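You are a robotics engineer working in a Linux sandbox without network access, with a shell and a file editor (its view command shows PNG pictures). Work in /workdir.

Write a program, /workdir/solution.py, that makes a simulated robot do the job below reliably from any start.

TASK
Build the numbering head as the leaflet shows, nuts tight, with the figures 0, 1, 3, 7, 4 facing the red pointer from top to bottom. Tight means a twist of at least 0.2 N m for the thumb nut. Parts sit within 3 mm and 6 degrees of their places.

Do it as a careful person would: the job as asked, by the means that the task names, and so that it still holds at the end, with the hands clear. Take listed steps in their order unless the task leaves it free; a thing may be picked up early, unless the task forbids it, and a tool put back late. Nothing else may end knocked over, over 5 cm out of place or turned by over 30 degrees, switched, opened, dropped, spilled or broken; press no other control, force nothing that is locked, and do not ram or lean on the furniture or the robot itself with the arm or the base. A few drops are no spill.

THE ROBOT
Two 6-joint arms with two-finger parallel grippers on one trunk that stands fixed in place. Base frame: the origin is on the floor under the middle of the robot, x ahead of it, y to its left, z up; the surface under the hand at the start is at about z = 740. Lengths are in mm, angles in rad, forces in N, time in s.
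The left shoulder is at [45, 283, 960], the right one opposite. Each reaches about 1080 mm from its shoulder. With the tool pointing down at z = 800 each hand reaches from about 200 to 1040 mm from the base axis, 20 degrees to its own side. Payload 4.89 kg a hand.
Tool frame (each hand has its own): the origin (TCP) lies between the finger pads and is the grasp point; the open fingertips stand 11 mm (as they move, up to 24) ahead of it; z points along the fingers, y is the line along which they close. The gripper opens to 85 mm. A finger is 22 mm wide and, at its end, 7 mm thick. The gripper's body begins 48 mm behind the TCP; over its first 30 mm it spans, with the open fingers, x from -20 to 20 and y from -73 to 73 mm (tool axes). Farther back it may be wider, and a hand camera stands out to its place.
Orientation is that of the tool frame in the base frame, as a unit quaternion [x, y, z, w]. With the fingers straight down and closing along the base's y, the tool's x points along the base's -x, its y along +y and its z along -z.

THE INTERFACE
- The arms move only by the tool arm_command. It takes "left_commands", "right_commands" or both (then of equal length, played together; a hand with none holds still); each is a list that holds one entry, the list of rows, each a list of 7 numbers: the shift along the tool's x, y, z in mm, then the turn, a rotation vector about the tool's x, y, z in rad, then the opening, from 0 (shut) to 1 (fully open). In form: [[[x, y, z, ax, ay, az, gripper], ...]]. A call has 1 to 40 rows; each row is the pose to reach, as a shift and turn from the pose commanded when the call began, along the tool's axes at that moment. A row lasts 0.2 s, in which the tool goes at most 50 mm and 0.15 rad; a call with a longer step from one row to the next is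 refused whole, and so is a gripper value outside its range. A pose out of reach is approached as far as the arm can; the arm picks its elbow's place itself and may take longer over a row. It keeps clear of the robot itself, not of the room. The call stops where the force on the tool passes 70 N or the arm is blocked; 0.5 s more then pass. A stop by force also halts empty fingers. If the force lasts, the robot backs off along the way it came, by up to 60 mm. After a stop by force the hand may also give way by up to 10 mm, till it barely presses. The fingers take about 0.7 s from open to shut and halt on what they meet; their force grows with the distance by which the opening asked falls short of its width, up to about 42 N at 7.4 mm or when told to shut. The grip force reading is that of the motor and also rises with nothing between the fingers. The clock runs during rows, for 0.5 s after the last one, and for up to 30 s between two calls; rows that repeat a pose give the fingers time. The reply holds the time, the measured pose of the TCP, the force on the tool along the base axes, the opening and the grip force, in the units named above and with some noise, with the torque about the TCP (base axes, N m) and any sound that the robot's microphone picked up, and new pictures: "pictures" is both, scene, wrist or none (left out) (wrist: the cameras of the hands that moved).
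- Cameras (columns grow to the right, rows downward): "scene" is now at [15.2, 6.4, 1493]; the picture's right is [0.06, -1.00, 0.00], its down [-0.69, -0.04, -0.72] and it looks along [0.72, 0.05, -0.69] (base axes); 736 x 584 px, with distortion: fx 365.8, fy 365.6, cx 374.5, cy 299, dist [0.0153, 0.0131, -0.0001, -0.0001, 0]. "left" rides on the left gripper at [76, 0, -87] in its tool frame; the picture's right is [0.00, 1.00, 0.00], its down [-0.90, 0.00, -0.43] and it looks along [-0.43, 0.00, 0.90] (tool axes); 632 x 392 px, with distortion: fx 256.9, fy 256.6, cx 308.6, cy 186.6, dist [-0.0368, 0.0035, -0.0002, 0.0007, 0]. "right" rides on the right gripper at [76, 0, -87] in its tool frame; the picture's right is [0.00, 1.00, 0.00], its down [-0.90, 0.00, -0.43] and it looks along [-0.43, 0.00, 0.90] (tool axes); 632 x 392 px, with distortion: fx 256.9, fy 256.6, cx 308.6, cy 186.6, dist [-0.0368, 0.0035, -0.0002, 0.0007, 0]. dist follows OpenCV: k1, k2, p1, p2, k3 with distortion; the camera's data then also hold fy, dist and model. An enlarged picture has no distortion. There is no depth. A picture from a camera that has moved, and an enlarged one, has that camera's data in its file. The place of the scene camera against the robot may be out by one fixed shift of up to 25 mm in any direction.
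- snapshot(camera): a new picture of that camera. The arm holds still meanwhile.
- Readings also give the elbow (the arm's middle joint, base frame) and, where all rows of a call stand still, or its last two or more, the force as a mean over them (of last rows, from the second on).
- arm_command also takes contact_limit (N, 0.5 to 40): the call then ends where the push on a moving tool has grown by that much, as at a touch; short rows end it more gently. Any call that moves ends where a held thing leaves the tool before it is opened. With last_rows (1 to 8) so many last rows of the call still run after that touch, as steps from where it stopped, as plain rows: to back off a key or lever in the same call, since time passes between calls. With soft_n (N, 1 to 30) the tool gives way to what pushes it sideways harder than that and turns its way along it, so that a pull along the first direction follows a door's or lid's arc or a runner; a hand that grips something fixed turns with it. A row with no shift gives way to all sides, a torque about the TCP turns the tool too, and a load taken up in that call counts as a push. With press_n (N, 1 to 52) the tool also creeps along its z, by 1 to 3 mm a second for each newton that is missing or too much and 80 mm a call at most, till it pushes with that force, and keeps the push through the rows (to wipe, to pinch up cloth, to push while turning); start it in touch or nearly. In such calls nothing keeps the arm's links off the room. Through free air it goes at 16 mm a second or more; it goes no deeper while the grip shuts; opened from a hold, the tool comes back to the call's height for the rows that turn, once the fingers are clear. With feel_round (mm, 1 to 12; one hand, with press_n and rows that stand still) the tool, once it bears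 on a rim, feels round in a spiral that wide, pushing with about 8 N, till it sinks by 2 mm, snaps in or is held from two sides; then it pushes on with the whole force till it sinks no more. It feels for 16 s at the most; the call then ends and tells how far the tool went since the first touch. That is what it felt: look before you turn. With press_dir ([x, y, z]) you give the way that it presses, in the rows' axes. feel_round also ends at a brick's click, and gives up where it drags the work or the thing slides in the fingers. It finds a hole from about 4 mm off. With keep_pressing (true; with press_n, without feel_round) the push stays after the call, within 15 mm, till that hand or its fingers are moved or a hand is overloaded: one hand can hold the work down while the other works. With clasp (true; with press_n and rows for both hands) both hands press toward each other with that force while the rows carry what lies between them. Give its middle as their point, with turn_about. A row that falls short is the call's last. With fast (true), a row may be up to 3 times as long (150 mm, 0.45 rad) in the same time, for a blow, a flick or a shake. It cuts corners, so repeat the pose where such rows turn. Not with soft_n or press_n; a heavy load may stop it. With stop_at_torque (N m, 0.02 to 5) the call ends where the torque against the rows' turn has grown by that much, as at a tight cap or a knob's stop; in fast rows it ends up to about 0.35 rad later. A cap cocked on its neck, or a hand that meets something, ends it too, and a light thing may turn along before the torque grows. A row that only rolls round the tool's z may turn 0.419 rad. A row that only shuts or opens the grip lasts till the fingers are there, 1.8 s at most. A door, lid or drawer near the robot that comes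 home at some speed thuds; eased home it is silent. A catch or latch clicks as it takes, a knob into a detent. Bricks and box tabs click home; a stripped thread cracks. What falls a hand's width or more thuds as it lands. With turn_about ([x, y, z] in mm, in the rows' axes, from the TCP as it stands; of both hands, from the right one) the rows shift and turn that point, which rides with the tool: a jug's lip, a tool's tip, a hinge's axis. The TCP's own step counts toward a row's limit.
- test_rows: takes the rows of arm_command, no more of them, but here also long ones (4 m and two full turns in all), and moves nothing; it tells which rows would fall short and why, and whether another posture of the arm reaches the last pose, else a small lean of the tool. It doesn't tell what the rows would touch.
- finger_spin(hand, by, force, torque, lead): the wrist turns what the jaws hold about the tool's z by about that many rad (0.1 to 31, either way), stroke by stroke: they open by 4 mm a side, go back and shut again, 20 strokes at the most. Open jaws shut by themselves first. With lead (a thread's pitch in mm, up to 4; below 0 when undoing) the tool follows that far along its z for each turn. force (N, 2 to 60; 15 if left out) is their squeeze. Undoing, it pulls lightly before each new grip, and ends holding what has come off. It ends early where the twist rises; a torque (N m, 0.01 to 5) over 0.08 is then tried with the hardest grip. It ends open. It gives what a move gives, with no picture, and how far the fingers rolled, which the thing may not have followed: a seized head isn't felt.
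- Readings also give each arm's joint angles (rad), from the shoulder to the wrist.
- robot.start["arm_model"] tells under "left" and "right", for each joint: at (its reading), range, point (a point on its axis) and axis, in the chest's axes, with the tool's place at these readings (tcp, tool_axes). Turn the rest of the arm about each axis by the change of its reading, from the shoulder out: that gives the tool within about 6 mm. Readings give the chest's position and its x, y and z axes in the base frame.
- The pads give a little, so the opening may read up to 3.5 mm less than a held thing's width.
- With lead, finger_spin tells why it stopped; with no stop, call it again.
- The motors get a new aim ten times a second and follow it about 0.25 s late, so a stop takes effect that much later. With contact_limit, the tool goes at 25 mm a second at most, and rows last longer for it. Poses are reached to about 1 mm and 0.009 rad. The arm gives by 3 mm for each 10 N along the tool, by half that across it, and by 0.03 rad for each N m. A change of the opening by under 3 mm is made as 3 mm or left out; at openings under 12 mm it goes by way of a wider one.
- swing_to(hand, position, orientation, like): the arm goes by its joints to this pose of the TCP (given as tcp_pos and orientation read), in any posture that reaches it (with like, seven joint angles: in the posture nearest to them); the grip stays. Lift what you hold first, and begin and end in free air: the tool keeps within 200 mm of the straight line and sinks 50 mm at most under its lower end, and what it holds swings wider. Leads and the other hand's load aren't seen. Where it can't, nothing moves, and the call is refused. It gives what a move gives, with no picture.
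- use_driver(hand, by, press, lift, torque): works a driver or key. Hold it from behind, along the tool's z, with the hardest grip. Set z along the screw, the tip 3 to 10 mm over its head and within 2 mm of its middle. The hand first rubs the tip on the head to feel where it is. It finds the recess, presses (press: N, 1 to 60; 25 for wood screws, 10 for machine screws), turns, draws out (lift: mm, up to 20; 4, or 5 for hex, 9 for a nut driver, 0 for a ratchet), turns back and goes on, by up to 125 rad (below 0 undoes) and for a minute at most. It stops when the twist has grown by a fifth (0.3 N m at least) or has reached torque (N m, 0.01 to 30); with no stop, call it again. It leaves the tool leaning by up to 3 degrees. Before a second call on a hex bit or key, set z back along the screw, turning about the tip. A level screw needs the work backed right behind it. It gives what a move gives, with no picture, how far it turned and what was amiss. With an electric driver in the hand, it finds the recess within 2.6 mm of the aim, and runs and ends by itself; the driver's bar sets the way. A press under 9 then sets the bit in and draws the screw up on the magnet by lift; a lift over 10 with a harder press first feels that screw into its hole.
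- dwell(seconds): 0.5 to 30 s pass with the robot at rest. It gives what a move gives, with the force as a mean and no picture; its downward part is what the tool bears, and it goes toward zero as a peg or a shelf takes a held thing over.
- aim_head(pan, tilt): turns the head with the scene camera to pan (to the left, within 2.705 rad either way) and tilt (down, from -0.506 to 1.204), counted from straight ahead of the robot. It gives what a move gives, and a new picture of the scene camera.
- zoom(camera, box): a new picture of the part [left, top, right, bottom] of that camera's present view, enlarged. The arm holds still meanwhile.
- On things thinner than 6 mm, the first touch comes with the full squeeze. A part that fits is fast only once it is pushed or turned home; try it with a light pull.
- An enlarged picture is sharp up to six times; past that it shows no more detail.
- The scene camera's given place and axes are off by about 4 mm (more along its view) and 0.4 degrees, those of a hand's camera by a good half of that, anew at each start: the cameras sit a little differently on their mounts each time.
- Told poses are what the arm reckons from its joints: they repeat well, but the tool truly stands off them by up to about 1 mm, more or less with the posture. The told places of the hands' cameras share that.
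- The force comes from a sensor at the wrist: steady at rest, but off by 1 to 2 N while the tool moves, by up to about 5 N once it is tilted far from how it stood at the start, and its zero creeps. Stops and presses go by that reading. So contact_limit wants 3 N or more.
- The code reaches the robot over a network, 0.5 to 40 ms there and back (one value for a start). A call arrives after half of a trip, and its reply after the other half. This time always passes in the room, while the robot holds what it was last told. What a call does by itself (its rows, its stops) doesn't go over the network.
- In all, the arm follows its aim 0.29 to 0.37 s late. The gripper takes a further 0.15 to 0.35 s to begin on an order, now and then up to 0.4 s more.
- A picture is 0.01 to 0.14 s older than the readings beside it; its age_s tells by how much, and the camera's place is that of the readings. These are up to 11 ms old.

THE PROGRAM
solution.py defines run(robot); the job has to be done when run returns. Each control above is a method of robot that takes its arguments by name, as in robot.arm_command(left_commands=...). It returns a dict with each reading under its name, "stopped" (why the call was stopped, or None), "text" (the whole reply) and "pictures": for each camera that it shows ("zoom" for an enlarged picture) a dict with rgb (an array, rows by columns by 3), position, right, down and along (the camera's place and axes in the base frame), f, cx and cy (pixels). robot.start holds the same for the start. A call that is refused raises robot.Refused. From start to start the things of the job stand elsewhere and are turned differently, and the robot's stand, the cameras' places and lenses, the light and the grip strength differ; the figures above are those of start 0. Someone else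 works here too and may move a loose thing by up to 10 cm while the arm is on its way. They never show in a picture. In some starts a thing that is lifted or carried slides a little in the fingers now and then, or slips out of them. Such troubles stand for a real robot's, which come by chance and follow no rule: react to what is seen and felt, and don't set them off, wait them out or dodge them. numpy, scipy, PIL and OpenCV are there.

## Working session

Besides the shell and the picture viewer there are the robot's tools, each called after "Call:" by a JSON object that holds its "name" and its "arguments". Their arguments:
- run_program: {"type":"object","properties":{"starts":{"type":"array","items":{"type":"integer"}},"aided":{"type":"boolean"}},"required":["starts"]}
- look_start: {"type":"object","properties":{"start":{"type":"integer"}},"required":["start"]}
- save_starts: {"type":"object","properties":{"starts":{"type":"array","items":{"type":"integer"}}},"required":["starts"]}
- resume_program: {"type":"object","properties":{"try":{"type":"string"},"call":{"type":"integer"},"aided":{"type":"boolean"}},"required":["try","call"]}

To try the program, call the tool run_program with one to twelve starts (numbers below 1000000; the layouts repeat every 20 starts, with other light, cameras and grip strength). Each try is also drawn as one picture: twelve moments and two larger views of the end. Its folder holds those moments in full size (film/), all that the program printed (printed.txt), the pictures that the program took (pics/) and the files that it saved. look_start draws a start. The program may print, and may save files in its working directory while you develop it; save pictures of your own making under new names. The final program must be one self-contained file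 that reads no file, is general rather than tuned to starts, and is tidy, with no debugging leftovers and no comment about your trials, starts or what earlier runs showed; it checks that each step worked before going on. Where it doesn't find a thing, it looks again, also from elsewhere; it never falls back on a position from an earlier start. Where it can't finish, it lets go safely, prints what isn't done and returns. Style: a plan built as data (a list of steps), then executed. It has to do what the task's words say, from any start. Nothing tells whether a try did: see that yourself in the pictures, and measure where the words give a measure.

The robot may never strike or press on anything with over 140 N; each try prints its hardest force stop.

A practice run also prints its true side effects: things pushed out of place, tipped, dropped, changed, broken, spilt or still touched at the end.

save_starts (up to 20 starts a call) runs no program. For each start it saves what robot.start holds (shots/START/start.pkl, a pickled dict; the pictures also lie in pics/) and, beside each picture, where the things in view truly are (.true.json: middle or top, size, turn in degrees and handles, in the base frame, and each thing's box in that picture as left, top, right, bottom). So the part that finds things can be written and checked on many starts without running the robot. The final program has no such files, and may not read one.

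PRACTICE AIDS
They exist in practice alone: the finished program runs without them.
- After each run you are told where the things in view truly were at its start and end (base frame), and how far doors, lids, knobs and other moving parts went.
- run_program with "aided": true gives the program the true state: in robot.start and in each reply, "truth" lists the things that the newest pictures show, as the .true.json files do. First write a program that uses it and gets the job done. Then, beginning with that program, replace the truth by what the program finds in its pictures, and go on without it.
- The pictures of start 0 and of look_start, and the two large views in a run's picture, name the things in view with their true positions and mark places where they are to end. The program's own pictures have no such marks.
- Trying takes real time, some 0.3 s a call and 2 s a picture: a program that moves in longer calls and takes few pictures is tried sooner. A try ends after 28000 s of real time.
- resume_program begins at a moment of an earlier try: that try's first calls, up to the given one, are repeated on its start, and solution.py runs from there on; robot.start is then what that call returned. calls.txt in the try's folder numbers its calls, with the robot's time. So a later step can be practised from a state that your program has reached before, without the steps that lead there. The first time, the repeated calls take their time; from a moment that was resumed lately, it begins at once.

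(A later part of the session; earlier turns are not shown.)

```bash
cd /workdir && cat dev/p4_vision.py
```

```text
# ---------------------------------------------------------------- measuring in pictures

USUAL_BRIGHTNESS, MOST_GAIN = 85.0, 3.0


class View:
    """A camera without distortion; axes holds its right, down and along as columns, gain lifts edges in dim places."""

    def __init__(self, picture, eye=None, axes=None):
        self.rgb = picture["rgb"]
        self.eye = np.array(picture["position"] if eye is None else eye, float)
        self.axes = camera_axes(picture) if axes is None else axes
        self.f, self.middle = picture["f"], np.array([picture["cx"], picture["cy"]])
        self.size = np.array(self.rgb.shape[1::-1])
        self.cover = np.zeros(self.rgb.shape[:2], np.float32)
        self.smooth = cv2.GaussianBlur(self.rgb.astype(np.float32), (0, 0), 1.0)
        self.gain = np.clip(USUAL_BRIGHTNESS / cv2.blur(self.smooth.mean(axis=2) + 5, (41, 41)), 1, MOST_GAIN)

    def project(self, points):
        seen = (points - self.eye) @ self.axes
        return self.middle + self.f * seen[..., :2] / np.maximum(seen[..., 2:], 1.0)

    def box_round(self, points):
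        """The zoom box that holds the points."""
        pixels = np.clip(self.project(points), 0, self.size)
        low = np.minimum(np.floor(pixels.min(axis=0)), self.size - 24)
        return [int(v) for v in (*low, *np.maximum(np.ceil(pixels.max(axis=0)), low + 24))]

    def hide(self, points):
        """Leaves out of all measuring what lies behind the convex body with these corners."""
        pixels = np.clip(self.project(points), -2e4, 2e4).astype(np.int32)
        body = cv2.fillConvexPoly(np.zeros_like(self.cover), cv2.convexHull(pixels), float(points[:, 2].max()))
        self.cover = np.maximum(self.cover, cv2.dilate(body, np.ones((5, 5))))

    def brass_only(self):
        """The same view without the edges that have nothing yellow near them."""
        yellow, view = tint(self.smooth)[..., 1], copy(self)
        view.gain = self.gain * cv2.dilate(np.float32(yellow > np.median(yellow) + 0.22), np.ones((15, 15)))
        return view

    def shows(self, points):
        pixels = self.project(points)
        inside = np.all((pixels >= 2) & (pixels < self.size - 3), axis=-1)
        return inside & (points[..., 2] > sample(self.cover, pixels, cv2.INTER_NEAREST))

    def edge_maps(self, blur, count=8):
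        """For each of count directions, how clearly there is an edge across it."""
        image = cv2.GaussianBlur(self.smooth, (0, 0), blur)
        gx, gy = (cv2.Sobel(image, -1, dx, 1 - dx) * (self.gain[..., None] * blur / 8) for dx in (1, 0))
        xx, xy, yy = (np.sum(a * b, axis=2) for a, b in ((gx, gx), (gx, gy), (gy, gy)))
        maps = []
        for angle in np.arange(count) * np.pi / count:
            c, s = np.cos(angle), np.sin(angle)
            across = np.maximum(c * c * xx + 2 * c * s * xy + s * s * yy, 0)
            maps.append(np.sqrt(across) * across / (xx + yy + 1e-3) / (np.sqrt(xx + yy) + 12))
        return np.array(maps, np.float32)


def tint(rgb):
    """Redness, yellowness and lightness."""
    logs = np.log(rgb + 8)
    return np.stack([logs[..., 0] - logs[..., 1], logs[..., 1] - logs[..., 2], logs.mean(axis=-1)], axis=-1)


def camera_axes(picture):
    return Rotation.from_matrix(np.column_stack([picture[k] for k in ("right", "down", "along")])).as_matrix()


def sample(image, pixels, how=cv2.INTER_LINEAR):
    flat = pixels.reshape(-1, pixels.shape[-2], 2).astype(np.float32)
    return cv2.remap(image, flat, None, how).reshape(pixels.shape[:-1] + image.shape[2:])


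def seen_edges(view, thing):
    """The thing's edge points in space, their pixels and the edge normals in the picture."""
    eye = thing.local(view.eye)
    points, along = thing.shape.edges(eye)
    crosswise = abs(along @ unit(eye)) < 0.97
    points, along = points[crosswise], along[crosswise]
    pixels = view.project(thing.place(points))
    tangent = unit(view.project(thing.place(points + 0.1 * along)) - pixels + 1e-9)
    return thing.place(points), pixels, tangent[:, ::-1] * [1, -1]


def search(view, guesses, span, plane, keep):
    """Slides each guess by up to span in a plane; returns those that lie best on edges."""
    plane = np.eye(3)[:2] if plane is None else plane
    pixel = norm(guesses[0].centre - view.eye) / view.f
    step = max(span / 20, 2.5 * pixel)
    maps = view.edge_maps(round(0.7 * step / pixel))
    ticks = np.arange(-np.ceil(span / step), np.ceil(span / step) + 1) * step
    shifts = np.stack(np.meshgrid(ticks, ticks), axis=-1) @ plane
    peaks = []
    for guess in guesses:
        points, _, normals = seen_edges(view, guess)
        way = np.round(np.arctan2(normals[:, 1], normals[:, 0]) / np.pi * len(maps)).astype(int) % len(maps)
        points = points + shifts[:, :, None]
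        column, row = np.moveaxis(np.clip(np.round(view.project(points)), 0, view.size - 1).astype(int), -1, 0)
        score = np.where(view.shows(points), maps[way, row, column], 0.15).mean(axis=-1)
        for i, j in zip(*np.nonzero(score >= cv2.dilate(score, np.ones((3, 3))))):
            peaks.append((score[i, j], Thing(guess.shape, guess.centre + shifts[i, j], guess.axes)))
    return [thing for _, thing in sorted(peaks, key=lambda peak: -peak[0])[:keep]], step / pixel


def edge_offsets(view, pixels, normals, window):
    """How far along each normal the nearest clear edge lies, and how clear it is."""
    offsets = np.arange(-window - 1.5, window + 1.6, 0.5)
    line = pixels[:, None] + offsets[:, None] * normals[:, None]
    aside = normals[:, None, ::-1] * [1, -1]
    profile = sum(sample(view.smooth, line + k * aside) for k in (-2, 0, 2)) / 3
    slope = norm(profile[:, 2:] - profile[:, :-2], axis=-1) * sample(view.gain, pixels[:, None])
    before, here, after = slope[:, :-2], slope[:, 1:-1], slope[:, 2:]
    offsets = offsets[2:-2]
    clearness = np.where((here >= before) & (here > after), here ** 2 / (here ** 2 + 16), 0)
    best = np.argmax(clearness * here ** 0.3 * np.exp(-(offsets / window) ** 2), axis=1)
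    before, here, after, clearness = (a[np.arange(len(best)), best] for a in (before, here, after, clearness))
    between = np.clip(0.5 * (before - after) / np.minimum(before - 2 * here + after, -1e-6), -0.5, 0.5)
    return offsets[best] + 0.5 * between, clearness


def refine(view, guess, slack, frame, window):
    """Fits a thing to the picture's edges; returns it and the share of its edges that agree.

    slack tells how far it may be expected to shift along and turn about the frame's axes.
    """
    thing, state = guess, np.zeros(6)
    for window in np.geomspace(max(window, 4.0), 2.0, 7):
        points, pixels, normals = seen_edges(view, thing)
        shown = view.shows(points)
        if shown.sum() < 30:
            return thing, 0.0
        points, pixels, normals = points[shown], pixels[shown], normals[shown]
        offsets, clearness = edge_offsets(view, pixels, normals, window)
        moves = [*frame.T, *(np.cross(axis, points - thing.centre) for axis in frame.T)]
        slopes = np.column_stack([np.sum((view.project(points + 1e-3 * move) - pixels) * normals, axis=1)
                                  for move in moves]) * 1e3
        change = np.zeros(6)
        for _ in range(4):
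            weight = clearness / (1 + ((offsets - slopes @ change) / (0.4 * window)) ** 2) ** 2
            weighted = slopes.T * weight * 2 / window
            change = np.linalg.solve(weighted @ slopes + np.diag(slack ** -2.0),
                                     weighted @ offsets - state / slack ** 2)
        state += change
        thing = Thing(guess.shape, guess.centre + frame @ state[:3], turn(frame @ state[3:]) @ guess.axes)
    return thing, float(np.mean(clearness * np.exp(-((offsets - slopes @ change) / 1.2) ** 2)))


def least_agreement(view, thing):
    """The share of the thing's edges that agree, for the direction in which it is least; low for a mere line."""
    points, pixels, normals = seen_edges(view, thing)
    offsets, clearness = edge_offsets(view, pixels, normals, 2.0)
    agree = np.where(view.shows(points), clearness * np.exp(-(offsets / 1.2) ** 2), 0.15)
    weights = (normals @ circle(1, 16).T) ** 8
    weights = weights[:, weights.sum(axis=0) > np.median(weights.sum(axis=0)) / 4]
    return np.min(agree @ weights / weights.sum(axis=0))


def measure(view, guesses, span, slack, frame=np.eye(3), plane=None, likely=lambda thing: 1.0):
    """The best fit near any of the guesses, and the share of its edges that agree, times how likely it is."""
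    starts, window = search(view, guesses, span, plane, keep=4 + len(guesses) // 15)
    fits = [refine(view, start, np.array(slack, float), frame, 2 * window) for start in starts]
    return max(((thing, quality * likely(thing)) for thing, quality in fits), key=lambda fit: fit[1])


def drawn_figures():
    """The figures 0 to 9 as they are printed on a disc, 4 pixels to the mm."""
    cells = np.zeros((10, 40, 30), np.float32)
    for figure, cell in enumerate(cells):
        page = cv2.putText(np.zeros((150, 150), np.uint8), str(figure), (20, 120), cv2.FONT_HERSHEY_SIMPLEX, 4, 1, 15)
        left, top, width, height = cv2.boundingRect(page)
        half = 6 if figure == 1 else 11
        cell[4:36, 15 - half:15 + half] = cv2.resize(page[top:top + height, left:left + width], (2 * half, 32))
        cell[:] = cv2.GaussianBlur(cell, (0, 0), 1.5)
    return cells.reshape(10, -1)


FIGURES = drawn_figures()
FIGURE_STEP = np.pi / 5


def figure_cells(view, disc):
    """The brightness all over the ten places on the disc's top where figures stand, and which of them are seen."""
    out, aside = np.meshgrid(17.5 + (np.arange(40) - 19.5) / 4, (np.arange(30) - 14.5) / 4, indexing="ij")
    cell = np.column_stack([out.ravel(), aside.ravel(), np.full(out.size, DISC.height / 2)])
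    points = np.array([disc.place(cell @ turn(k * FIGURE_STEP * UP).T) for k in range(10)])
    return sample(view.smooth, view.project(points)).sum(axis=2), view.shows(points).all(axis=1)


def read_disc(view, disc):
    """The disc with its x turned to the figure 0, or None if its figures can't be made out."""
    cells, shown = figure_cells(view, disc)
    if shown.sum() < 4:
        return None
    ink, drawn = (unit(values - values.mean(axis=1, keepdims=True) + 1e-6) for values in (-cells, FIGURES))
    scores = np.array([np.sum(ink * np.roll(drawn, k, axis=0), axis=1)[shown].mean() for k in range(10)])
    second, best = np.argsort(scores)[-2:]
    note("read", scores[best], scores[best] - scores[second], np.median((cells.std(axis=1) / cells.mean(axis=1))[shown]))
    if scores[best] - scores[second] < 0.1:
        return None
    return Thing(DISC, disc.centre, disc.axes @ turn(best * FIGURE_STEP * UP))


def figures_on_top(view, disc):
    """The disc with its z to the side that bears the figures, as far as this view tells."""
    facing = unit(view.eye - disc.centre) @ disc.axes[:, 2]
    seen = disc if facing > 0 else overturned(disc)
    cells, shown = figure_cells(view, seen)
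    if abs(facing) < 0.3 or shown.sum() < 4:
        return disc
    if np.median((cells.std(axis=1) / cells.mean(axis=1))[shown]) < 0.15:
        return overturned(seen)
    return read_disc(view, seen) or seen
```

```bash
cd /workdir && cat dev/p5_survey.py dev/p6_arm.py
```

```text
# ---------------------------------------------------------------- finding things on the table

CELL = 2.0
BURNT = 248.0
GRID = np.stack(np.meshgrid(np.arange(450, 1300, CELL), np.arange(-900, 900, CELL), [0.0], indexing="ij"), -1)[:, :, 0]


def colours(views, table):
    """For each of one camera's views, which pixels have which of the things' colours, judged against the table's."""
    points = GRID + TABLE_Z * UP
    samples = [sample(view.smooth, view.project(points))[table & view.shows(points)] for view in views]
    wood = np.vstack(samples)
    wood = wood[wood[:, 0] > 1.2 * wood[:, 2]]
    if not len(wood):
        raise Trouble("the table isn't seen")
    hue = np.median(tint(wood[wood[:, 0] <= max(BURNT, wood[:, 0].min())]), axis=0)[:2]
    for view, seen in zip(views, samples):
        red, yellow, light = np.moveaxis(tint(view.smooth) - [*hue, np.median(tint(seen)[:, 2])], 2, 0)
        burnt = view.smooth > BURNT
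        yield {"wood": ((abs(red) < 0.07) | burnt[..., 0]) & (abs(yellow) < 0.1) & (light > -0.7),
               "white": (red < -0.08) & (red > -0.32) & (yellow < -0.13) & (light > -0.7) | burnt[..., 2],
               "green": (red < -0.3) & (light < 0.2) & ~burnt[..., 0],
               "brass": (yellow > 0.33) & (light > -1.3),
               "black": light < -1.1}


class TableMap:
    """The colours that some cameras' views show, laid out as if seen from straight above."""

    def __init__(self, cameras, table=None):
        ahead = (abs(GRID[..., 0] - 820) < 140) & (abs(GRID[..., 1]) < 520)
        self.views = [view for views in cameras for view in views]
        self.colours = [classes for views in cameras for classes in colours(views, ahead if table is None else table)]
        self.table = table
        if table is None:
            wood = largest_patch(self.layer("wood", TABLE_Z), 12)
            middle, size, angle = cv2.minAreaRect(cv2.findNonZero(wood))
            corners = cv2.boxPoints((middle, (size[0] - 20 / CELL, size[1] - 20 / CELL), angle))
            self.table = cv2.fillConvexPoly(np.zeros_like(wood), corners.astype(np.int32), 1) > 0

    def layer(self, colour, z):
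        """Where the colour is seen, if it lies at that height."""
        points, found = GRID + z * UP, np.zeros(GRID.shape[:2], bool)
        for view, classes in zip(self.views, self.colours):
            seen = sample(classes[colour].astype(np.uint8), view.project(points), cv2.INTER_NEAREST) > 0
            found |= seen & view.shows(points)
        return found.astype(np.uint8)

    def hide(self, points):
        for view in self.views:
            view.hide(points)

    def shows(self, thing):
        return any(view.shows(thing.corners()).mean() > 0.8 for view in self.views)

    def best_view(self, thing):
        return max(self.views, key=lambda view: view.shows(thing.corners()).mean()
                   - 0.1 * norm(view.project(thing.centre) / view.size - 0.5))

    def leaflet(self):
        """The leaflet, found by its white foot; it leans back from there."""
        found = self.matches("white", TABLE_Z, rectangle(40, LEAFLET.width + 6, 50), np.arange(-8, 9) * 0.025, 0.25)
        if not found:
            raise Trouble("the leaflet isn't seen")
        spot, yaw = found[0]
        axes = turn(yaw * UP) @ turn([0, LEAFLET_LEAN - np.pi / 2, 0])
        foot = spot + TABLE_Z * UP - 22 * heading(yaw)
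        return Thing(LEAFLET, foot + LEAFLET.outline[:, 0].max() * axes[:, 0], axes)

    def base(self):
        """Where the plate of the base lies, roughly."""
        share = cv2.blur(self.layer("green", PLATE_Z - 5).astype(np.float32), (65, 65)) * self.table
        if share.max() < 0.4:
            raise Trouble("the base isn't seen")
        return GRID.reshape(-1, 3)[share.argmax()]

    def matches(self, colour, z, outline, yaws=(0.0,), least=0.35):
        """Places and yaws at which the colour fills an outline but not the band round it."""
        layer, half = self.layer(colour, z).astype(np.float32), int(norm(outline, axis=1).max() / CELL) + 10
        scores = []
        for yaw in yaws:
            corners = np.round((at_height(outline, 0) @ turn(yaw * UP).T)[:, 1::-1] / CELL + half)
            inside = cv2.fillConvexPoly(np.zeros((2 * half + 1,) * 2, np.float32), corners.astype(np.int32), 1)
            band = cv2.dilate(inside, np.ones((15, 15))) - inside
            scores.append(cv2.filter2D(layer, -1, inside / inside.sum() - band / band.sum()))
        best, score = np.argmax(scores, axis=0), np.max(scores, axis=0) * self.table
        return [(GRID[at], yaws[best[at]]) for at in peaks(score, least, 1.7 * outline.max())]

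    def sleeves(self):
        """Places where something black stands upright."""
        points = GRID + (TABLE_Z + 15) * UP
        shares = []
        for view, classes in zip(self.views, self.colours):
            black = cv2.blur(classes["black"].astype(np.float32), (5, 5))
            column = np.mean([sample(black, view.project(points + z * UP)) for z in range(-5, 86, 10)], axis=0)
            beside = np.maximum(*(np.roll(column, cells, axis=1) for cells in (-12, 12)))
            shares.append((column - 0.6 * beside) * self.table * view.shows(points))
        return [GRID[at] for at in peaks(np.max(shares, axis=0), 0.6, 150)]

    def patches(self, colour, known):
        """The places where most of the colour is seen, apart from the known things."""
        for thing in known:
            self.hide(surroundings(thing, 5))
        share = cv2.blur(self.layer(colour, TABLE_Z + 11).astype(np.float32), (11, 11)) * self.table
        return [GRID[at] for at in peaks(share, 0.1, 55)]

    def newcomers(self, earlier, known):
        """The places where something other than the known things shows that an earlier map of these views lacks."""
        bare = copy(self)
        bare.views = [copy(view) for view in self.views]
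        for view, old, classes in zip(bare.views, earlier.views, self.colours):
            change = np.log(view.smooth + 8) - np.log(old.smooth + 8)
            classes["new"] = (abs(change - np.median(change, axis=(0, 1))).max(axis=2) > 0.4) & ~classes["wood"]
            view.cover = np.zeros_like(view.cover)
        return bare.patches("new", known)

    def parts(self, base):
        """All loose parts that are seen, each with the place it was seen from."""
        groups = [[standing(DISC, spot, yaw=yaw) for yaw in (0, 0.21, 0.42)]
                  for spot, _ in self.matches("white", TABLE_Z + DISC.height, circle(22))]
        groups += [[standing(RING, spot, RAIL_Z), standing(NUT, spot)]
                   for spot, _ in self.matches("brass", TABLE_Z + NUT.height, RING.outline)]
        groups += [[standing(SLEEVE, spot, TABLE_Z + STAND.height)] for spot in self.sleeves()]
        found = [self.fit(group) for group in groups]
        self.hide(base.corners())
        found += [self.fit([standing(CHEEK, spot, yaw=yaw + more) for more in (-0.1, 0, 0.1)])
                  for spot, yaw in self.matches("green", TABLE_Z + CHEEK.height, CHEEK.outline, HALF_TURN)]
        return [(thing, eye) for thing, eye, quality in found if quality > 0.38]

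    def fit(self, guesses):
        view = self.best_view(guesses[0])
        thing, quality = measure(view, guesses, 12, LYING_FLAT)
        return thing, view.eye, quality


HALF_TURN = np.arange(18) * np.pi / 18
LYING_FLAT = (5, 5, 0.1, 0.001, 0.001, 0.1)


def largest_patch(mask, narrowest):
    """The largest connected patch of the mask, without its thin offshoots."""
    mask = cv2.morphologyEx(mask, cv2.MORPH_OPEN, np.ones((int(narrowest / CELL) | 1,) * 2))
    count, labels, stats, _ = cv2.connectedComponentsWithStats(mask)
    if count < 2:
        raise Trouble("the table isn't seen")
    return (labels == 1 + stats[1:, cv2.CC_STAT_AREA].argmax()).astype(np.uint8)


def peaks(score, least, apart):
    """The grid cells where the score is highest, no two of them close together."""
    score, found = cv2.GaussianBlur(score.astype(np.float32), (0, 0), 1.0), []
    while score.max() > least and len(found) < 12:
        found.append(np.unravel_index(score.argmax(), score.shape))
        cv2.circle(score, (int(found[-1][1]), int(found[-1][0])), int(apart / CELL), 0, cv2.FILLED)
    return found


# ---------------------------------------------------------------- the arms

FULL_OPENING = 85.0
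PAD_HALF_WIDTH = 11.0
EYE_IN_TOOL = np.array([75.6, 0.0, -86.6])
TOOL_LENGTH, WRIST_LENGTH, WRIST_OFFSET, LINK_RADIUS, HAND_RADIUS = 242.0, 100.0, 134.0, 55.0, 75.0
STRETCH, ROLL = 806.0, 2.95
ROW_SHIFT, ROW_TURN, ROWS_A_CALL = 25.0, 0.12, 25
TOUCH_FORCE = 6.0
SMALLEST_VIEW = 32.0


def fingertip(opening):
    """How far the fingertips stand ahead of the TCP."""
    return np.interp(opening, [17, 25, 36, 46, 59, 72, 85], [24, 23.6, 22.8, 21.5, 18.9, 15.5, 11])


def gripper_boxes(opening):
    """Lowest and highest corners of boxes that hold the gripper's half with y > 0."""
    tip, pad = fingertip(opening), opening / 2
    return np.array([[[-PAD_HALF_WIDTH, pad, tip - 8], [PAD_HALF_WIDTH, pad + 8, tip]],
                     [[-PAD_HALF_WIDTH, pad, tip - 36], [PAD_HALF_WIDTH, pad + 15, tip - 8]],
                     [[-20, pad, -78], [20, pad + 31, tip - 36]],
                     [[-20, 8, -55], [20, pad + 8, tip - 40]],
                     [[-15, pad, -48], [15, pad / 2 + 49, -30]],
                     [[-20, 0, -97], [20, 69, -48]],
                     [[-40, 0, -TOOL_LENGTH], [40, 45, -78]],
                     [[38, 0, -125], [98, 25, -78]],
                     [[-63, 0, -135], [-38, 30, -75]]])


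def box_corners(boxes):
    return np.stack([boxes[:, choice, range(3)] for choice in np.ndindex(2, 2, 2)], axis=1)


def underside(pose, opening, held=None):
    """The height of the lowest point of the gripper and of what it holds."""
    points = box_corners(gripper_boxes(opening)).reshape(-1, 3)
    if held is not None:
        points = np.vstack([points, held.corners()])
    return pose[2] + np.min(points @ tool_axes(pose)[2])


def line(start, end):
    """Poses a row apart, up to end."""
    way = end - start
    rows = int(max(norm(way[:3]) / ROW_SHIFT, norm(way[3:]) / ROW_TURN)) + 1
    return list(np.linspace(start, end, rows + 1)[1:])


def path_through(poses):
    return [pose for start, end in zip(poses, poses[1:]) if norm(end - start) > 1e-6 for pose in line(start, end)]


def in_tool(thing, pose):
    axes = tool_axes(pose)
    return Thing(thing.shape, (thing.centre - pose[:3]) @ axes, axes.T @ thing.axes)


class Controls:
    """The robot's controls, with the latest readings."""

    def __init__(self, robot):
        self.robot, self.readings = robot, robot.start

    def call(self, control, **arguments):
        try:
            reply = getattr(self.robot, control)(**arguments)
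        except self.robot.Refused as refusal:
            raise Trouble(f"{control} was refused: {refusal}") from refusal
        if "left_tcp_pos" in reply:
            self.readings = reply
        return reply

    def zoom(self, camera, whole, points):
        return self.call("zoom", camera=camera, box=whole.box_round(points))["pictures"]["zoom"]


class Arm:
    def __init__(self, controls, side):
        start = controls.robot.start
        self.controls, self.side, self.sign = controls, side, 1 if side == "left" else -1
        self.shoulder = np.add(start["chest position"], start["arm_model"][side]["point"][0])
        self.lens = start["pictures"][side]
        self.eye, self.camera_axes = EYE_IN_TOOL, self.axes.T @ camera_axes(self.lens)
        self.home = np.array([480.0, self.sign * 300.0, 1330.0, 0.0, 0.0])
        self.bound = np.inf
        self.asked_opening = FULL_OPENING
        self.held = None

    def reading(self, name):
        return self.controls.readings[f"{self.side}_{name}"]

    @property
    def position(self):
        return np.array(self.reading("tcp_pos"))

    @property
    def axes(self):
        return Rotation.from_quat(self.reading("orientation")).as_matrix()

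    @property
    def opening(self):
        return float(self.reading("opening"))

    @property
    def pose(self):
        axes = self.axes
        yaw = bearing(axes[:, 1]) - np.pi / 2
        return self.unwound(np.array([*self.position, yaw, np.arctan2(axes[:, 2] @ heading(yaw), -axes[2, 2])]))

    @property
    def is_parked(self):
        return norm(self.position - self.drawn_in(self.home)[:3]) < 30

    def from_tool(self, thing):
        return Thing(thing.shape, self.position + self.axes @ thing.centre, self.axes @ thing.axes)

    def to_tool(self, thing):
        return Thing(thing.shape, (thing.centre - self.position) @ self.axes, self.axes.T @ thing.axes)

    # What the arm can reach, and how near it comes to things.

    def posture(self, pose):
        """The bearing of the arm's plane, the wrist's outer and inner joint, and the tool's roll."""
        axes = tool_axes(pose)
        outer = pose[:3] - TOOL_LENGTH * axes[:, 2]
        away = outer - self.shoulder
        swing = bearing(away) + self.sign * np.arcsin(min(1, WRIST_OFFSET / norm(away[:2])))
        link = unit(np.cross(axes[:, 2], heading(swing + np.pi / 2)))
        return swing, outer, outer - WRIST_LENGTH * link, np.arctan2(link @ axes[:, 1], -link @ axes[:, 0])

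    def unwound(self, pose):
        swing = self.posture(pose)[0]
        return np.array([*pose[:3], swing + wrap(pose[3] - swing), pose[4]])

    def shortfall(self, pose):
        swing, _, inner, _ = self.posture(pose)
        return np.hypot((inner - self.shoulder) @ heading(swing), inner[2] - self.shoulder[2]) - STRETCH

    def forearm_end(self, pose):
        swing, _, inner, _ = self.posture(pose)
        return inner + self.sign * WRIST_OFFSET * heading(swing + np.pi / 2)

    def overhang(self, pose):
        """How far the forearm is out past its bound by the table's end, beyond which there may be a wall."""
        return self.sign * self.forearm_end(pose)[1] - self.bound

    def reaches(self, pose, leeway=0.0):
        swing, _, _, roll = self.posture(pose)
        return (max(abs(roll), abs(wrap(pose[3] - swing))) <= ROLL + 0.04 * leeway
                and max(self.shortfall(pose), self.overhang(pose)) <= 3 * leeway)

    def drawn_in(self, pose, by=0.0):
        """The pose moved towards the shoulder by that much, and on till it is within reach and bounds."""
        inward = heading(bearing(self.shoulder - pose[:3]))
        pose = shifted(pose, inward * by)
        for _ in range(4):
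            too_far, too_wide = max(0.0, self.shortfall(pose)), max(0.0, self.overhang(pose))
            pose = shifted(pose, inward * too_far - [0, self.sign * too_wide, 0])
        return pose

    def gaps(self, pose, obstacles, opening, held=None):
        """How far the hand and forearm are from the table (but for the fingers), the parked hand and each obstacle."""
        axes, boxes = tool_axes(pose), gripper_boxes(opening)
        (_, outer, inner, _), forearm = self.posture(pose), self.forearm_end(pose)
        links = np.vstack([outer, inner, np.linspace(forearm, (3 * forearm + self.shoulder) / 4, 4)])
        from_parked = np.minimum(links - self.home[:3] * [1, -1, 1], [np.inf, np.inf, 0])
        gaps = [pose[2] + np.min(box_corners(boxes[2:]) @ axes[2]) - TABLE_Z,
                norm(from_parked, axis=1).min() - LINK_RADIUS - HAND_RADIUS]
        for points in obstacles:
            gap = 100.0
            local = (points - pose[:3]) @ axes
            local = local[np.sum((local + 70 * UP) ** 2, axis=1) < 185 ** 2]
            if len(local):
                if held is not None:
                    gap = held.shape.gap_to(held.local(local))
                local[:, 1] = abs(local[:, 1])
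                outside = np.maximum(np.maximum(boxes[:, None, 0] - local, local - boxes[:, None, 1]), 0)
                gap = min(gap, np.sqrt(np.sum(outside ** 2, axis=-1).min()))
            high = points[points[:, 2] > links[:, 2].min() - LINK_RADIUS - 30]
            if len(high):
                gap = min(gap, norm(high[:, None] - links, axis=-1).min() - LINK_RADIUS)
            gaps.append(gap)
        return np.array(gaps)

    # Moving and looking.

    def play(self, rows, **options):
        """Runs the rows; tells whether they were ended early, as the options asked."""
        rows = [[float(value) for value in (*row, self.asked_opening / FULL_OPENING)] for row in rows]
        stopped = self.controls.call("arm_command", **{f"{self.side}_commands": [rows]}, **options)["stopped"]
        if self.held is not None and ("left the tool" in (stopped or "") or self.opening < self.held.shape.width - 6):
            name, self.held = self.held.shape.name, None
            raise Trouble(f"the {name} slipped out of the fingers")
        if stopped and not options:
            raise Trouble(f"the {self.side} arm was stopped: {stopped}")
        return bool(stopped)

    def follow(self, poses, **options):
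        poses = [*poses, poses[-1]]
        for first in range(0, len(poses), ROWS_A_CALL):
            position, axes = self.position, self.axes
            rows = [[*((pose[:3] - position) @ axes), *Rotation.from_matrix(axes.T @ tool_axes(pose)).as_rotvec()]
                    for pose in poses[first:first + ROWS_A_CALL]]
            if self.play(rows, **options):
                return True
        if norm(self.position - poses[-1][:3]) > 6:
            raise Trouble(f"the {self.side} arm didn't get there")
        return False

    def go(self, pose):
        self.follow(line(self.pose, pose))

    def touch(self, pose, force=TOUCH_FORCE):
        """Goes slowly towards the pose; tells whether it met something on the way."""
        return self.follow(line(self.pose, pose), contact_limit=force)

    def press(self, shifts, force, **options):
        """Goes through the shifts while bearing straight down with that force."""
        self.play(np.pad(shifts @ self.axes, [(0, 0), (0, 3)]), press_n=force, press_dir=(-UP @ self.axes).tolist(),
                  **options)

    def rise(self, height):
        self.go(self.drawn_in(shifted(self.pose, height * UP)))

    def set_opening(self, opening):
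        if opening != self.asked_opening:
            self.asked_opening = opening
            self.play(np.zeros((2, 6)))

    def view(self, points, past_gripper=True):
        """An enlarged picture of the points from this hand's camera."""
        eye, axes = self.position + self.axes @ self.eye, self.axes @ self.camera_axes
        points = np.vstack([points, points.mean(axis=0) + at_height(circle(SMALLEST_VIEW, 4), 0) @ axes.T])
        view = View(self.controls.zoom(self.side, View(self.lens, eye, axes), points), eye, axes)
        if past_gripper:
            for corners in box_corners(gripper_boxes(self.opening)[:3]):
                for mirror in (1, -1):
                    view.hide(self.position + (corners * [1, mirror, 1]) @ self.axes.T)
            if self.held is not None:
                view.hide(self.from_tool(self.held).corners())
        return view
```

```bash
cd /workdir && cat dev/p7_bench.py
```

```text
# ---------------------------------------------------------------- the workbench and what is on it

FAIR_FIT, GOOD_FIT, SURE_FIT, CLEAR_FIT = 0.33, 0.42, 0.54, 0.62
ROUTE_GAP, WALL_GAP, SAME_PLACE = 15.0, 22.0, 12.0
CARRY_Z, FARTHEST_X = TABLE_Z + 38, 1140.0
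ON_THE_TABLE = (5, 5, 2, 0.02, 0.02, 0.1)
ANYHOW = (5, 5, 2, 0.1, 0.1, 0.1)


@dataclass(frozen=True)
class Seat:
    """Where a part belongs: on which posts, how high over the plate, and with which figure in front."""
    shape: Shape
    posts: tuple
    level: float
    figure: int = 0

    def on(self, base):
        spot = base.place([np.mean([POSTS[post][0] for post in self.posts]), 0, BASE.height / 2 + POST_HEIGHT])
        return standing(self.shape, spot, PLATE_Z + self.level, base.yaw - self.figure * FIGURE_STEP)


def upright_pose(arm, spot, z):
    """The tool straight down over the spot, with its roll in the middle of its range."""
    pose = np.array([spot[0], spot[1], z, 0.0, 0.0])
    pose[3] = arm.posture(pose)[0]
    return pose


class Bench:
    """Keeps track of where things are, and moves the hands among them."""

    def __init__(self, robot):
        self.controls = Controls(robot)
        self.arms = [Arm(self.controls, side) for side in ("left", "right")]
        self.head, self.head_shift, self.lined_up = None, np.zeros(3), False
        self.map = self.table = self.leaflet = self.base = self.board = self.stand = None
        self.first_map, self.first_things, self.newcomers = None, [], []
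        self.loose, self.filled, self.tried, self.blocked_grips = [], [], [], []

    def posts(self):
        return [Seat(POST, (post,), 0).on(self.base) for post in POSTS]

    def mounted(self):
        return [seat.on(self.base) for seat in self.filled]

    def to_mount(self, shape):
        return COUNTS[shape] - sum(seat.shape is shape for seat in self.filled)

    def missing(self, shape):
        return self.to_mount(shape) - sum(thing.shape is shape for thing in self.loose)

    def tries(self, thing):
        return sum(other.shape is thing.shape and other.distance(thing) < 2 * SAME_PLACE for other in self.tried)

    def lacks(self, shape):
        """Whether a part of that shape is missing, or all that are seen have been tried in vain twice."""
        return self.missing(shape) > 0 or all(self.tries(thing) > 1 for thing in self.loose if thing.shape is shape)

    def add_loose(self, thing):
        self.loose = [other for other in self.loose if other.distance(thing) > SAME_PLACE] + [thing]

    def behind_leaflet(self, thing):
        _, aside, before = self.leaflet.local(thing.centre)
        return before < 0 and abs(aside) < LEAFLET.width / 2 + 0.7 * thing.shape.width

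    def assembly(self):
        return self.posts() + self.mounted()

    def holders(self):
        """The things that parts lie on, each before the one that it stands on."""
        things = [self.base]
        if self.board:
            things += [standing(RAIL, self.board.centre, TABLE_Z + BOARD.height, self.board.yaw), self.board]
        if self.stand:
            things += [self.stand]
        return things

    def obstacles(self, near=None, leave_out=None):
        """Points on all things, or those near a place, in groups; leave_out is what the fingers are to meet."""
        def skin(things):
            return [thing.place(thing.shape.skin) for thing in things
                    if leave_out is None or thing.shape is not leave_out.shape
                    or norm(thing.centre - leave_out.centre) > 4]

        if self.base is None:
            return []
        peg = [standing(PEG, self.stand.centre, TABLE_Z + STAND.height)] if self.stand else []
        groups = skin([self.leaflet] + self.holders() + peg + self.loose) + [np.vstack(skin(self.assembly()))]
        if near is not None:
            groups = [points[norm((points - near)[:, :2], axis=1) < 110 + 2 * (points[:, 2] - TABLE_Z)]
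                      for points in groups]
        return [points for points in groups if len(points)]

    def floor_under(self, point, margin=3):
        under = [thing for thing in self.holders() + self.mounted() + self.loose
                 if np.all(abs(thing.local(point))[:2] < thing.shape.outline.max(axis=0) + margin)]
        return max([TABLE_Z] + [thing.top for thing in under if thing.top < point[2]])

    def settled(self, thing, eye):
        """The thing moved along the line of sight to where something bears it."""
        sight = (thing.centre - eye) / (thing.centre - eye)[2]
        for floor in [holder.top for holder in self.holders()] + [TABLE_Z]:
            centre = thing.centre + sight * (floor - thing.bottom)
            if abs(self.floor_under(centre) - floor) < 2:
                break
        return levelled(Thing(thing.shape, centre, thing.axes))

    def likely(self, view, thing):
        """From 1 down to 0 for a loose part that would be on a post, in the air, sunk in, or seen as lines only."""
        if self.behind_leaflet(thing) or min(thing.distance(post) for post in self.posts()) < 10:
            return 0.0
        floors, all_round = [self.floor_under(thing.centre, margin) for margin in (3, 13)], 1.0
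        if not thing.is_flat:
            floors += [TABLE_Z, self.floor_under(min(thing.corners(), key=lambda corner: corner[2]) + 3 * UP)]
            all_round = min(1.0, 3 * least_agreement(view, thing))
        return all_round * np.exp(-(max(0.0, min(abs(thing.bottom - floor) for floor in floors) - 2) / 4) ** 2)

    # Moving the hands.

    def ways(self, arm, held, start, goal):
        """Corner poses of ways to the goal: straight, then low over the table for a part, then over the posts."""
        def over(pose, height):
            return shifted(pose, UP * max(0.0, height - underside(pose, arm.opening, held)))

        back = (start - goal)[:3] * [1, 1, 0]
        if norm(back) < 40:
            yield [start, goal]
        for height in (CARRY_Z, CARRY_Z + 25) if held is not None else ():
            for short in (0, 60, 110):
                if short < norm(back):
                    near = over(shifted(goal, short * unit(back)), height)
                    crossing = path_through([over(start, height), over(shifted(near, -500 * UP), height)])
                    yield [start, over(start, height), *(over(pose, height) for pose in crossing), near, goal]
        for extra, inward in ((20, 0), (20, 80), (80, 80), (80, 200), (170, 200)):
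            up, down = over(start, TIP_Z + extra), over(goal, TIP_Z + extra)
            yield [start, up, arm.drawn_in(up, inward), arm.drawn_in(down, inward), down, goal]

    def route(self, arm, goal):
        """The first way that keeps well clear of everything, or else the one that comes nearest to that."""
        start, obstacles, tried = arm.pose, self.obstacles(), []
        sunk = arm.held and replace(arm.held, centre=arm.held.centre - arm.held.shape.slide * UP @ arm.axes)

        def gaps(poses):
            return np.array([arm.gaps(pose, obstacles, arm.opening, sunk).min() for pose in poses])

        ends = gaps([start, goal])
        for way in self.ways(arm, sunk, start, goal):
            path = path_through([start] + [arm.drawn_in(pose) for pose in path_through(way)]) or [goal]
            from_ends = norm(np.array(path)[:, None, :2] - [start[:2], goal[:2]], axis=-1)
            wanted, found = np.minimum(ROUTE_GAP, np.min(ends + 0.15 * from_ends, axis=1)), gaps(path)
            if np.all(found > wanted - 1):
                return path
            if found.min() > min(*ends, 4) - 1:
                tried.append((np.min(found - wanted), path))
        if not tried:
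            raise Trouble(f"no free way for the {arm.side} hand")
        return max(tried, key=lambda entry: entry[0])[1]

    def park(self, arm):
        if not arm.is_parked:
            arm.follow(self.route(arm, arm.drawn_in(arm.home)))

    def park_both(self):
        for arm in self.arms:
            self.park(arm)

    def fly(self, arm, goal):
        for other in self.arms:
            if other is not arm:
                self.park(other)
        goal = arm.drawn_in(arm.unwound(goal))
        if norm(goal[:3] - arm.position) > 2 or norm(goal[3:] - arm.pose[3:]) > 0.02:
            arm.follow(self.route(arm, goal))

    # Looking with the head.

    def head_view(self, points):
        if self.head is None:
            self.head = self.controls.call("aim_head", pan=0.0, tilt=0.7)["pictures"]["scene"]
        picture = self.controls.zoom("scene", View(self.head, self.head["position"] + self.head_shift), points)
        return View(picture, picture["position"] + self.head_shift)

    def head_views(self):
        self.park_both()
        return [self.head_view(np.array([[x, y, z] for x, z in ((540, TABLE_Z), (1180, TABLE_Z), (1000, 900))
                                         for y in (middle - 270, middle + 270)])) for middle in (-500, 0, 500)]

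    def survey(self):
        """Finds all that is on the table with the head camera, and where something unknown has turned up."""
        self.find_parts(self.find_fixtures())
        known = [self.base] + self.assembly() + self.loose
        if self.first_map is None:
            self.first_map, self.first_things = self.map, [copy(thing) for thing in known]
        self.newcomers = self.map.newcomers(self.first_map, known + self.first_things)
        note("newcomers", *self.newcomers)

    def find_fixtures(self):
        """Finds the table, the leaflet and the base with the head camera; returns its map."""
        table_map = TableMap([self.head_views()])
        self.table, self.leaflet = table_map.table, table_map.leaflet()
        for arm in self.arms:
            arm.bound = np.max(arm.sign * GRID[self.table][:, 1]) - WALL_GAP
        table_map.hide(self.leaflet.corners())
        self.find_base(table_map.base())
        return table_map

    def fit_base(self, view, spot, yaws, span, rise, seats=()):
        """The base near the spot, about rise at most off its height; a part may be at each of the seats."""
        def fit(near, yaws, span, apart):
            sight = (near.centre - view.eye) / (near.centre - view.eye)[2]
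            guesses = [standing(near.shape, near.centre + sight * (floor - near.bottom), floor, yaw)
                       for floor in TABLE_Z + np.unique(np.outer([-1, 1], np.arange(0, rise / 4, apart)))
                       for yaw in yaws]
            return measure(view, guesses, span, (5, 5, rise / 8, 0.003, 0.003, 0.05),
                           likely=lambda base: np.exp(-((base.bottom - TABLE_Z) / rise) ** 2))

        base = standing(BASE if self.to_mount(CHEEK) else STACKED_BASE, spot, yaw=yaws[0])
        for seat in (*self.filled, *seats):
            view.hide(seat.on(base).corners() - UP)
        base, quality = fit(base, yaws, span, 16)
        if quality < CLEAR_FIT:
            closer = fit(base, base.yaw + np.arange(-3, 4) * 0.035, max(8, span), 7)
            base, quality = max((base, quality), closer, key=lambda entry: entry[1])
        note("base", base, quality)
        return base if quality > GOOD_FIT else None

    def base_from_head(self, spot):
        rough = [standing(BASE, spot), standing(POST, spot, PLATE_Z)]
        return self.head_view(np.vstack([surroundings(thing, 45) for thing in rough]))

    def find_base(self, spot):
        view = self.base_from_head(spot)
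        base = self.lined_up and self.fit_base(view, self.base.centre, [self.base.yaw], 6, 4)
        if not base:
            view.cover[:] = 0
            yaws = np.arange(48) * np.pi / 24 + (self.base.yaw if self.base else 0)
            base = self.fit_base(view, spot, yaws, 25, 6 if self.lined_up else 120)
        if not base:
            raise Trouble("the base isn't seen clearly")
        self.base = base

    def find_parts(self, table_map):
        for thing in self.assembly():
            table_map.hide(thing.corners())
        sightings = [(thing, eye) for thing, eye in table_map.parts(self.base)
                     if self.to_mount(thing.shape) and not self.behind_leaflet(thing)]
        self.find_holders([thing for thing, _ in sightings])
        hidden, self.loose = [thing for thing in self.loose if not table_map.shows(thing)], []
        for thing in [self.settled(thing, eye) for thing, eye in sightings]:
            self.add_loose(thing)
        for old in hidden:
            if self.missing(old.shape) > 0 and all(old.distance(new) > SAME_PLACE for new in self.loose):
                self.add_loose(old)
        self.map = table_map
        note("survey", self.base, self.leaflet, self.board, *self.loose)

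    def find_holders(self, parts):
        """The rings' board lies under a row of them, the peg stand under the sleeve."""
        rings = [thing for thing in parts if thing.shape is RING]
        rows = [[ring for ring in rings if abs(np.cross(unit(b.centre - a.centre), ring.centre - a.centre)[2]) < 6]
                for a, b in combinations(rings, 2)]
        row = sorted(max(rows, key=len, default=[]), key=lambda ring: ring.centre[0])
        if len(row) >= (5 if self.board else 3):
            middle = (row[0].centre + row[-1].centre) / 2
            self.board = standing(BOARD, middle, yaw=bearing(row[-1].centre - row[0].centre))
        for thing in parts:
            if thing.shape is RING and self.board:
                thing.axes = self.board.axes
            if thing.shape is SLEEVE and self.stand is None:
                self.stand = standing(STAND, thing.centre)

    # Looking with the hands.

    def sweep(self):
        """Looks for the parts from both hands, from many places over the table."""
        cameras = [[], []]
        for arm, views in zip(self.arms, cameras):
            for x, y in ((680, 450), (680, 250), (680, 60), (830, 60), (830, 250), (830, 450)):
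                self.fly(arm, np.array([x, arm.sign * y, 980, 0, 0]))
                views.append(arm.view(GRID[self.table] + TABLE_Z * UP))
        table_map = TableMap(cameras, self.table)
        table_map.hide(surroundings(self.leaflet, 8))
        self.find_parts(table_map)

    def find_fallen(self, shape):
        """Looks closely for a part: among look-alikes, newcomers and patches of its colour, and round the posts."""
        clues = [thing for thing in self.loose if thing.shape.colour == shape.colour and self.missing(thing.shape) < 0]
        clues += [standing(shape, spot) for spot in self.newcomers[:3]]
        patches = [standing(shape, spot) for spot in self.map.patches(shape.colour, self.loose + clues)]
        clues += [thing for thing in patches if thing.centre[0] < FARTHEST_X and not self.behind_leaflet(thing)][:3]
        by_the_posts = [standing(shape, self.base.place([x, y, 0])) for x in (-35, 30) for y in (-30, 30)]
        for things, least in ((clues, CLEAR_FIT), (by_the_posts, SURE_FIT), (clues, GOOD_FIT)):
            for thing in things:
                if self.lacks(shape):
                    self.look_from_above(thing, least)

    def look_from_above(self, thing, least=GOOD_FIT):
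        """Measures a loose part from high up; near the base, from the side that isn't hidden by the posts."""
        arm = min(self.arms, key=lambda arm: norm(arm.shoulder - thing.centre))
        pose = upright_pose(arm, thing.centre, TIP_Z + 45)
        if thing.distance(self.base) < 120:
            pose[3] += np.clip(wrap(bearing(self.base.centre - thing.centre) - pose[3]), -2.7, 2.7)
        arm.set_opening(FULL_OPENING)
        self.fly(arm, pose)
        return self.look_at(arm, thing, 35, least)

    def base_view(self, arm, margin):
        return arm.view(np.vstack([surroundings(thing, margin) for thing in [self.base] + self.posts()]))

    def sees_base(self, arm, span=8, seats=()):
        """Measures the base anew; tells whether it is near where it was."""
        yaws = self.base.yaw + np.array([0, -span, span]) / 150
        base = self.fit_base(self.base_view(arm, span), self.base.centre, yaws, span, 4, seats)
        self.base = base or self.base
        return base is not None

    def look_at_base(self, arm, span=8):
        if not self.sees_base(arm, span):
            raise Trouble("the base isn't where it was")

    def line_up_hands(self):
        """Finds how far each hand's camera sits off its told place, from views of the base."""
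        from_head = self.base
        for arm in sorted(self.arms, key=lambda arm: norm(arm.shoulder - from_head.centre)):
            rows, tips = [], []
            for offset in (0.0, -1.4, 1.4):
                pose = arm.drawn_in(np.array([*self.base.centre[:2], TIP_Z + 50, 0, 0]))
                pose[3] = arm.posture(pose)[0] + offset
                self.fly(arm, pose)
                span, turns = (40, np.arange(4) * np.pi / 2) if self.base is from_head else (10, np.zeros(1))
                base = self.fit_base(self.base_view(arm, span), self.base.centre, self.base.yaw + turns, span, 30)
                if base:
                    self.base = base
                    rows.append(np.hstack([np.eye(3)[:, :2], arm.axes]))
                    tips.append(base.place([MIDWAY, 0, BASE.height / 2 + POST_HEIGHT]) - TIP_Z * UP)
            if len(rows) < 2:
                raise Trouble(f"the {arm.side} hand's camera doesn't see the base")
            error = np.linalg.lstsq(np.vstack(rows), np.concatenate(tips), rcond=None)[0][2:]
            note("eye error", error)
            arm.eye = arm.eye - error
            self.base.centre = self.base.centre - rows[-1][:, 2:] @ error

    def line_up_head(self):
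        """Finds how far the head camera sits off its told place, from the base as the hands have measured it."""
        self.park_both()
        seen = self.fit_base(self.base_from_head(self.base.centre), self.base.centre, [self.base.yaw], 35, 120)
        if seen is None or norm(self.base.centre - seen.centre) > 45:
            raise Trouble("the head camera doesn't see the base where the hands do")
        self.head_shift, self.lined_up = self.base.centre - seen.centre, True
        note("head shift", self.head_shift)

    def look_at(self, arm, thing, span, least=GOOD_FIT):
        """Measures a loose part near where it was last seen, whichever way it lies; None if it isn't there."""
        self.loose = [other for other in self.loose if other is not thing]
        floors = {self.floor_under(thing.centre + out * span * heading(angle) + 200 * UP)
                  for angle in np.arange(8) * np.pi / 4 for out in (0, 0.7)}
        alike = [shape for shape in COUNTS if shape.colour == thing.shape.colour and self.to_mount(shape)]
        turns = {DISC: (0, -0.21, 0.21), CHEEK: (0, -0.1, 0.1)}.get(thing.shape, (0,))
        guesses = [thing] + [lying(shape, thing.centre, floor, turn(more * UP) @ thing.axes)
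                             for shape, floor, more in product(alike, floors, turns)]
        view = arm.view(np.vstack([surroundings(guess, span + 3) for guess in guesses]))
        for other in self.assembly() + [other for other in self.loose if other.distance(thing) > SAME_PLACE]:
            view.hide(other.corners() + UP)
        by_colour = view.brass_only() if thing.shape.colour == "brass" else view
        likely = partial(self.likely, by_colour)
        if thing.is_flat:
            found, quality = measure(view, guesses, span, ON_THE_TABLE, likely=likely)
        else:
            found, quality = measure(by_colour, guesses, span, ANYHOW, likely=likely)
        if quality < CLEAR_FIT:
            wanted = [shape for shape in alike if self.missing(shape) > 0] or [thing.shape]
            guesses = [lying(shape, thing.centre, floor, axes)
                       for shape, floor in product(wanted, floors) for axes in ways_to_lie(shape)]
            fallen, its_quality = measure(by_colour, guesses, span, ANYHOW, likely=likely)
            note("plain", found, quality, "any", fallen, its_quality)
            if its_quality - 0.04 > quality:
                found, quality = fallen, its_quality - 0.04
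        found = levelled(figures_on_top(view, found) if found.shape is DISC else found)
        note("part", found, quality, view)
        if quality < least:
            return None
        if found.shape is RING and self.board and found.is_flat and abs(found.bottom - RAIL_Z) < 3:
            aside = self.board.local(found.centre)[1]
            self.board.centre = self.board.place([0, aside if abs(aside) < 15 else 0, 0])
        self.add_loose(found)
        return found

    def look_in_hand(self, arm):
        """Measures how the part sits between the fingers."""
        expected = arm.from_tool(arm.held)
        guesses = [Thing(expected.shape, expected.centre - slide * UP, turn(lean * arm.axes[:, 1]) @ expected.axes)
                   for slide in np.arange(0, expected.shape.slide + 1, 7.5) for lean in (0, -0.12, 0.12)]
        view = arm.view(np.vstack([surroundings(guess, 10) for guess in guesses]), past_gripper=False)
        found, quality = measure(view, guesses, 6, (3, 0.5, 2, 0.005, 0.1, 0.01), arm.axes, arm.axes.T[::2])
        note("held", arm.to_tool(found), quality, arm.held)
        if quality < FAIR_FIT:
            raise Trouble(f"the {expected.shape.name} isn't seen in the fingers")
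        arm.held = arm.to_tool(found)

    def look_at_seat(self, arm, seat, least):
        """The part that is at its seat or held up over it; None if there is none."""
        expected, fits = seat.on(self.base), []
        turns = np.arange(-1, 2) * 0.21 if seat.shape is DISC else [0]
        for span in (3, TIP_Z + 2 - expected.bottom):
            guesses = [Thing(seat.shape, expected.centre + rise * UP, turn(more * UP) @ expected.axes)
                       for rise in np.arange(0, span, 2.0) for more in turns]
            view = arm.view(np.vstack([surroundings(guess, 10) for guess in (guesses[0], guesses[-1])]))
            fits.append((*measure(view, guesses, 0.1, (0.6, 0.6, 3, 0.02, 0.02, 0.1)), view))
            note("seat", *fits[-1][:2], expected)
            if fits[-1][1] > CLEAR_FIT:
                break
        found, quality, view = max(fits, key=lambda fit: fit[1])
        if quality < least:
            return None
        return read_disc(view, found) if seat.shape is DISC else found
```

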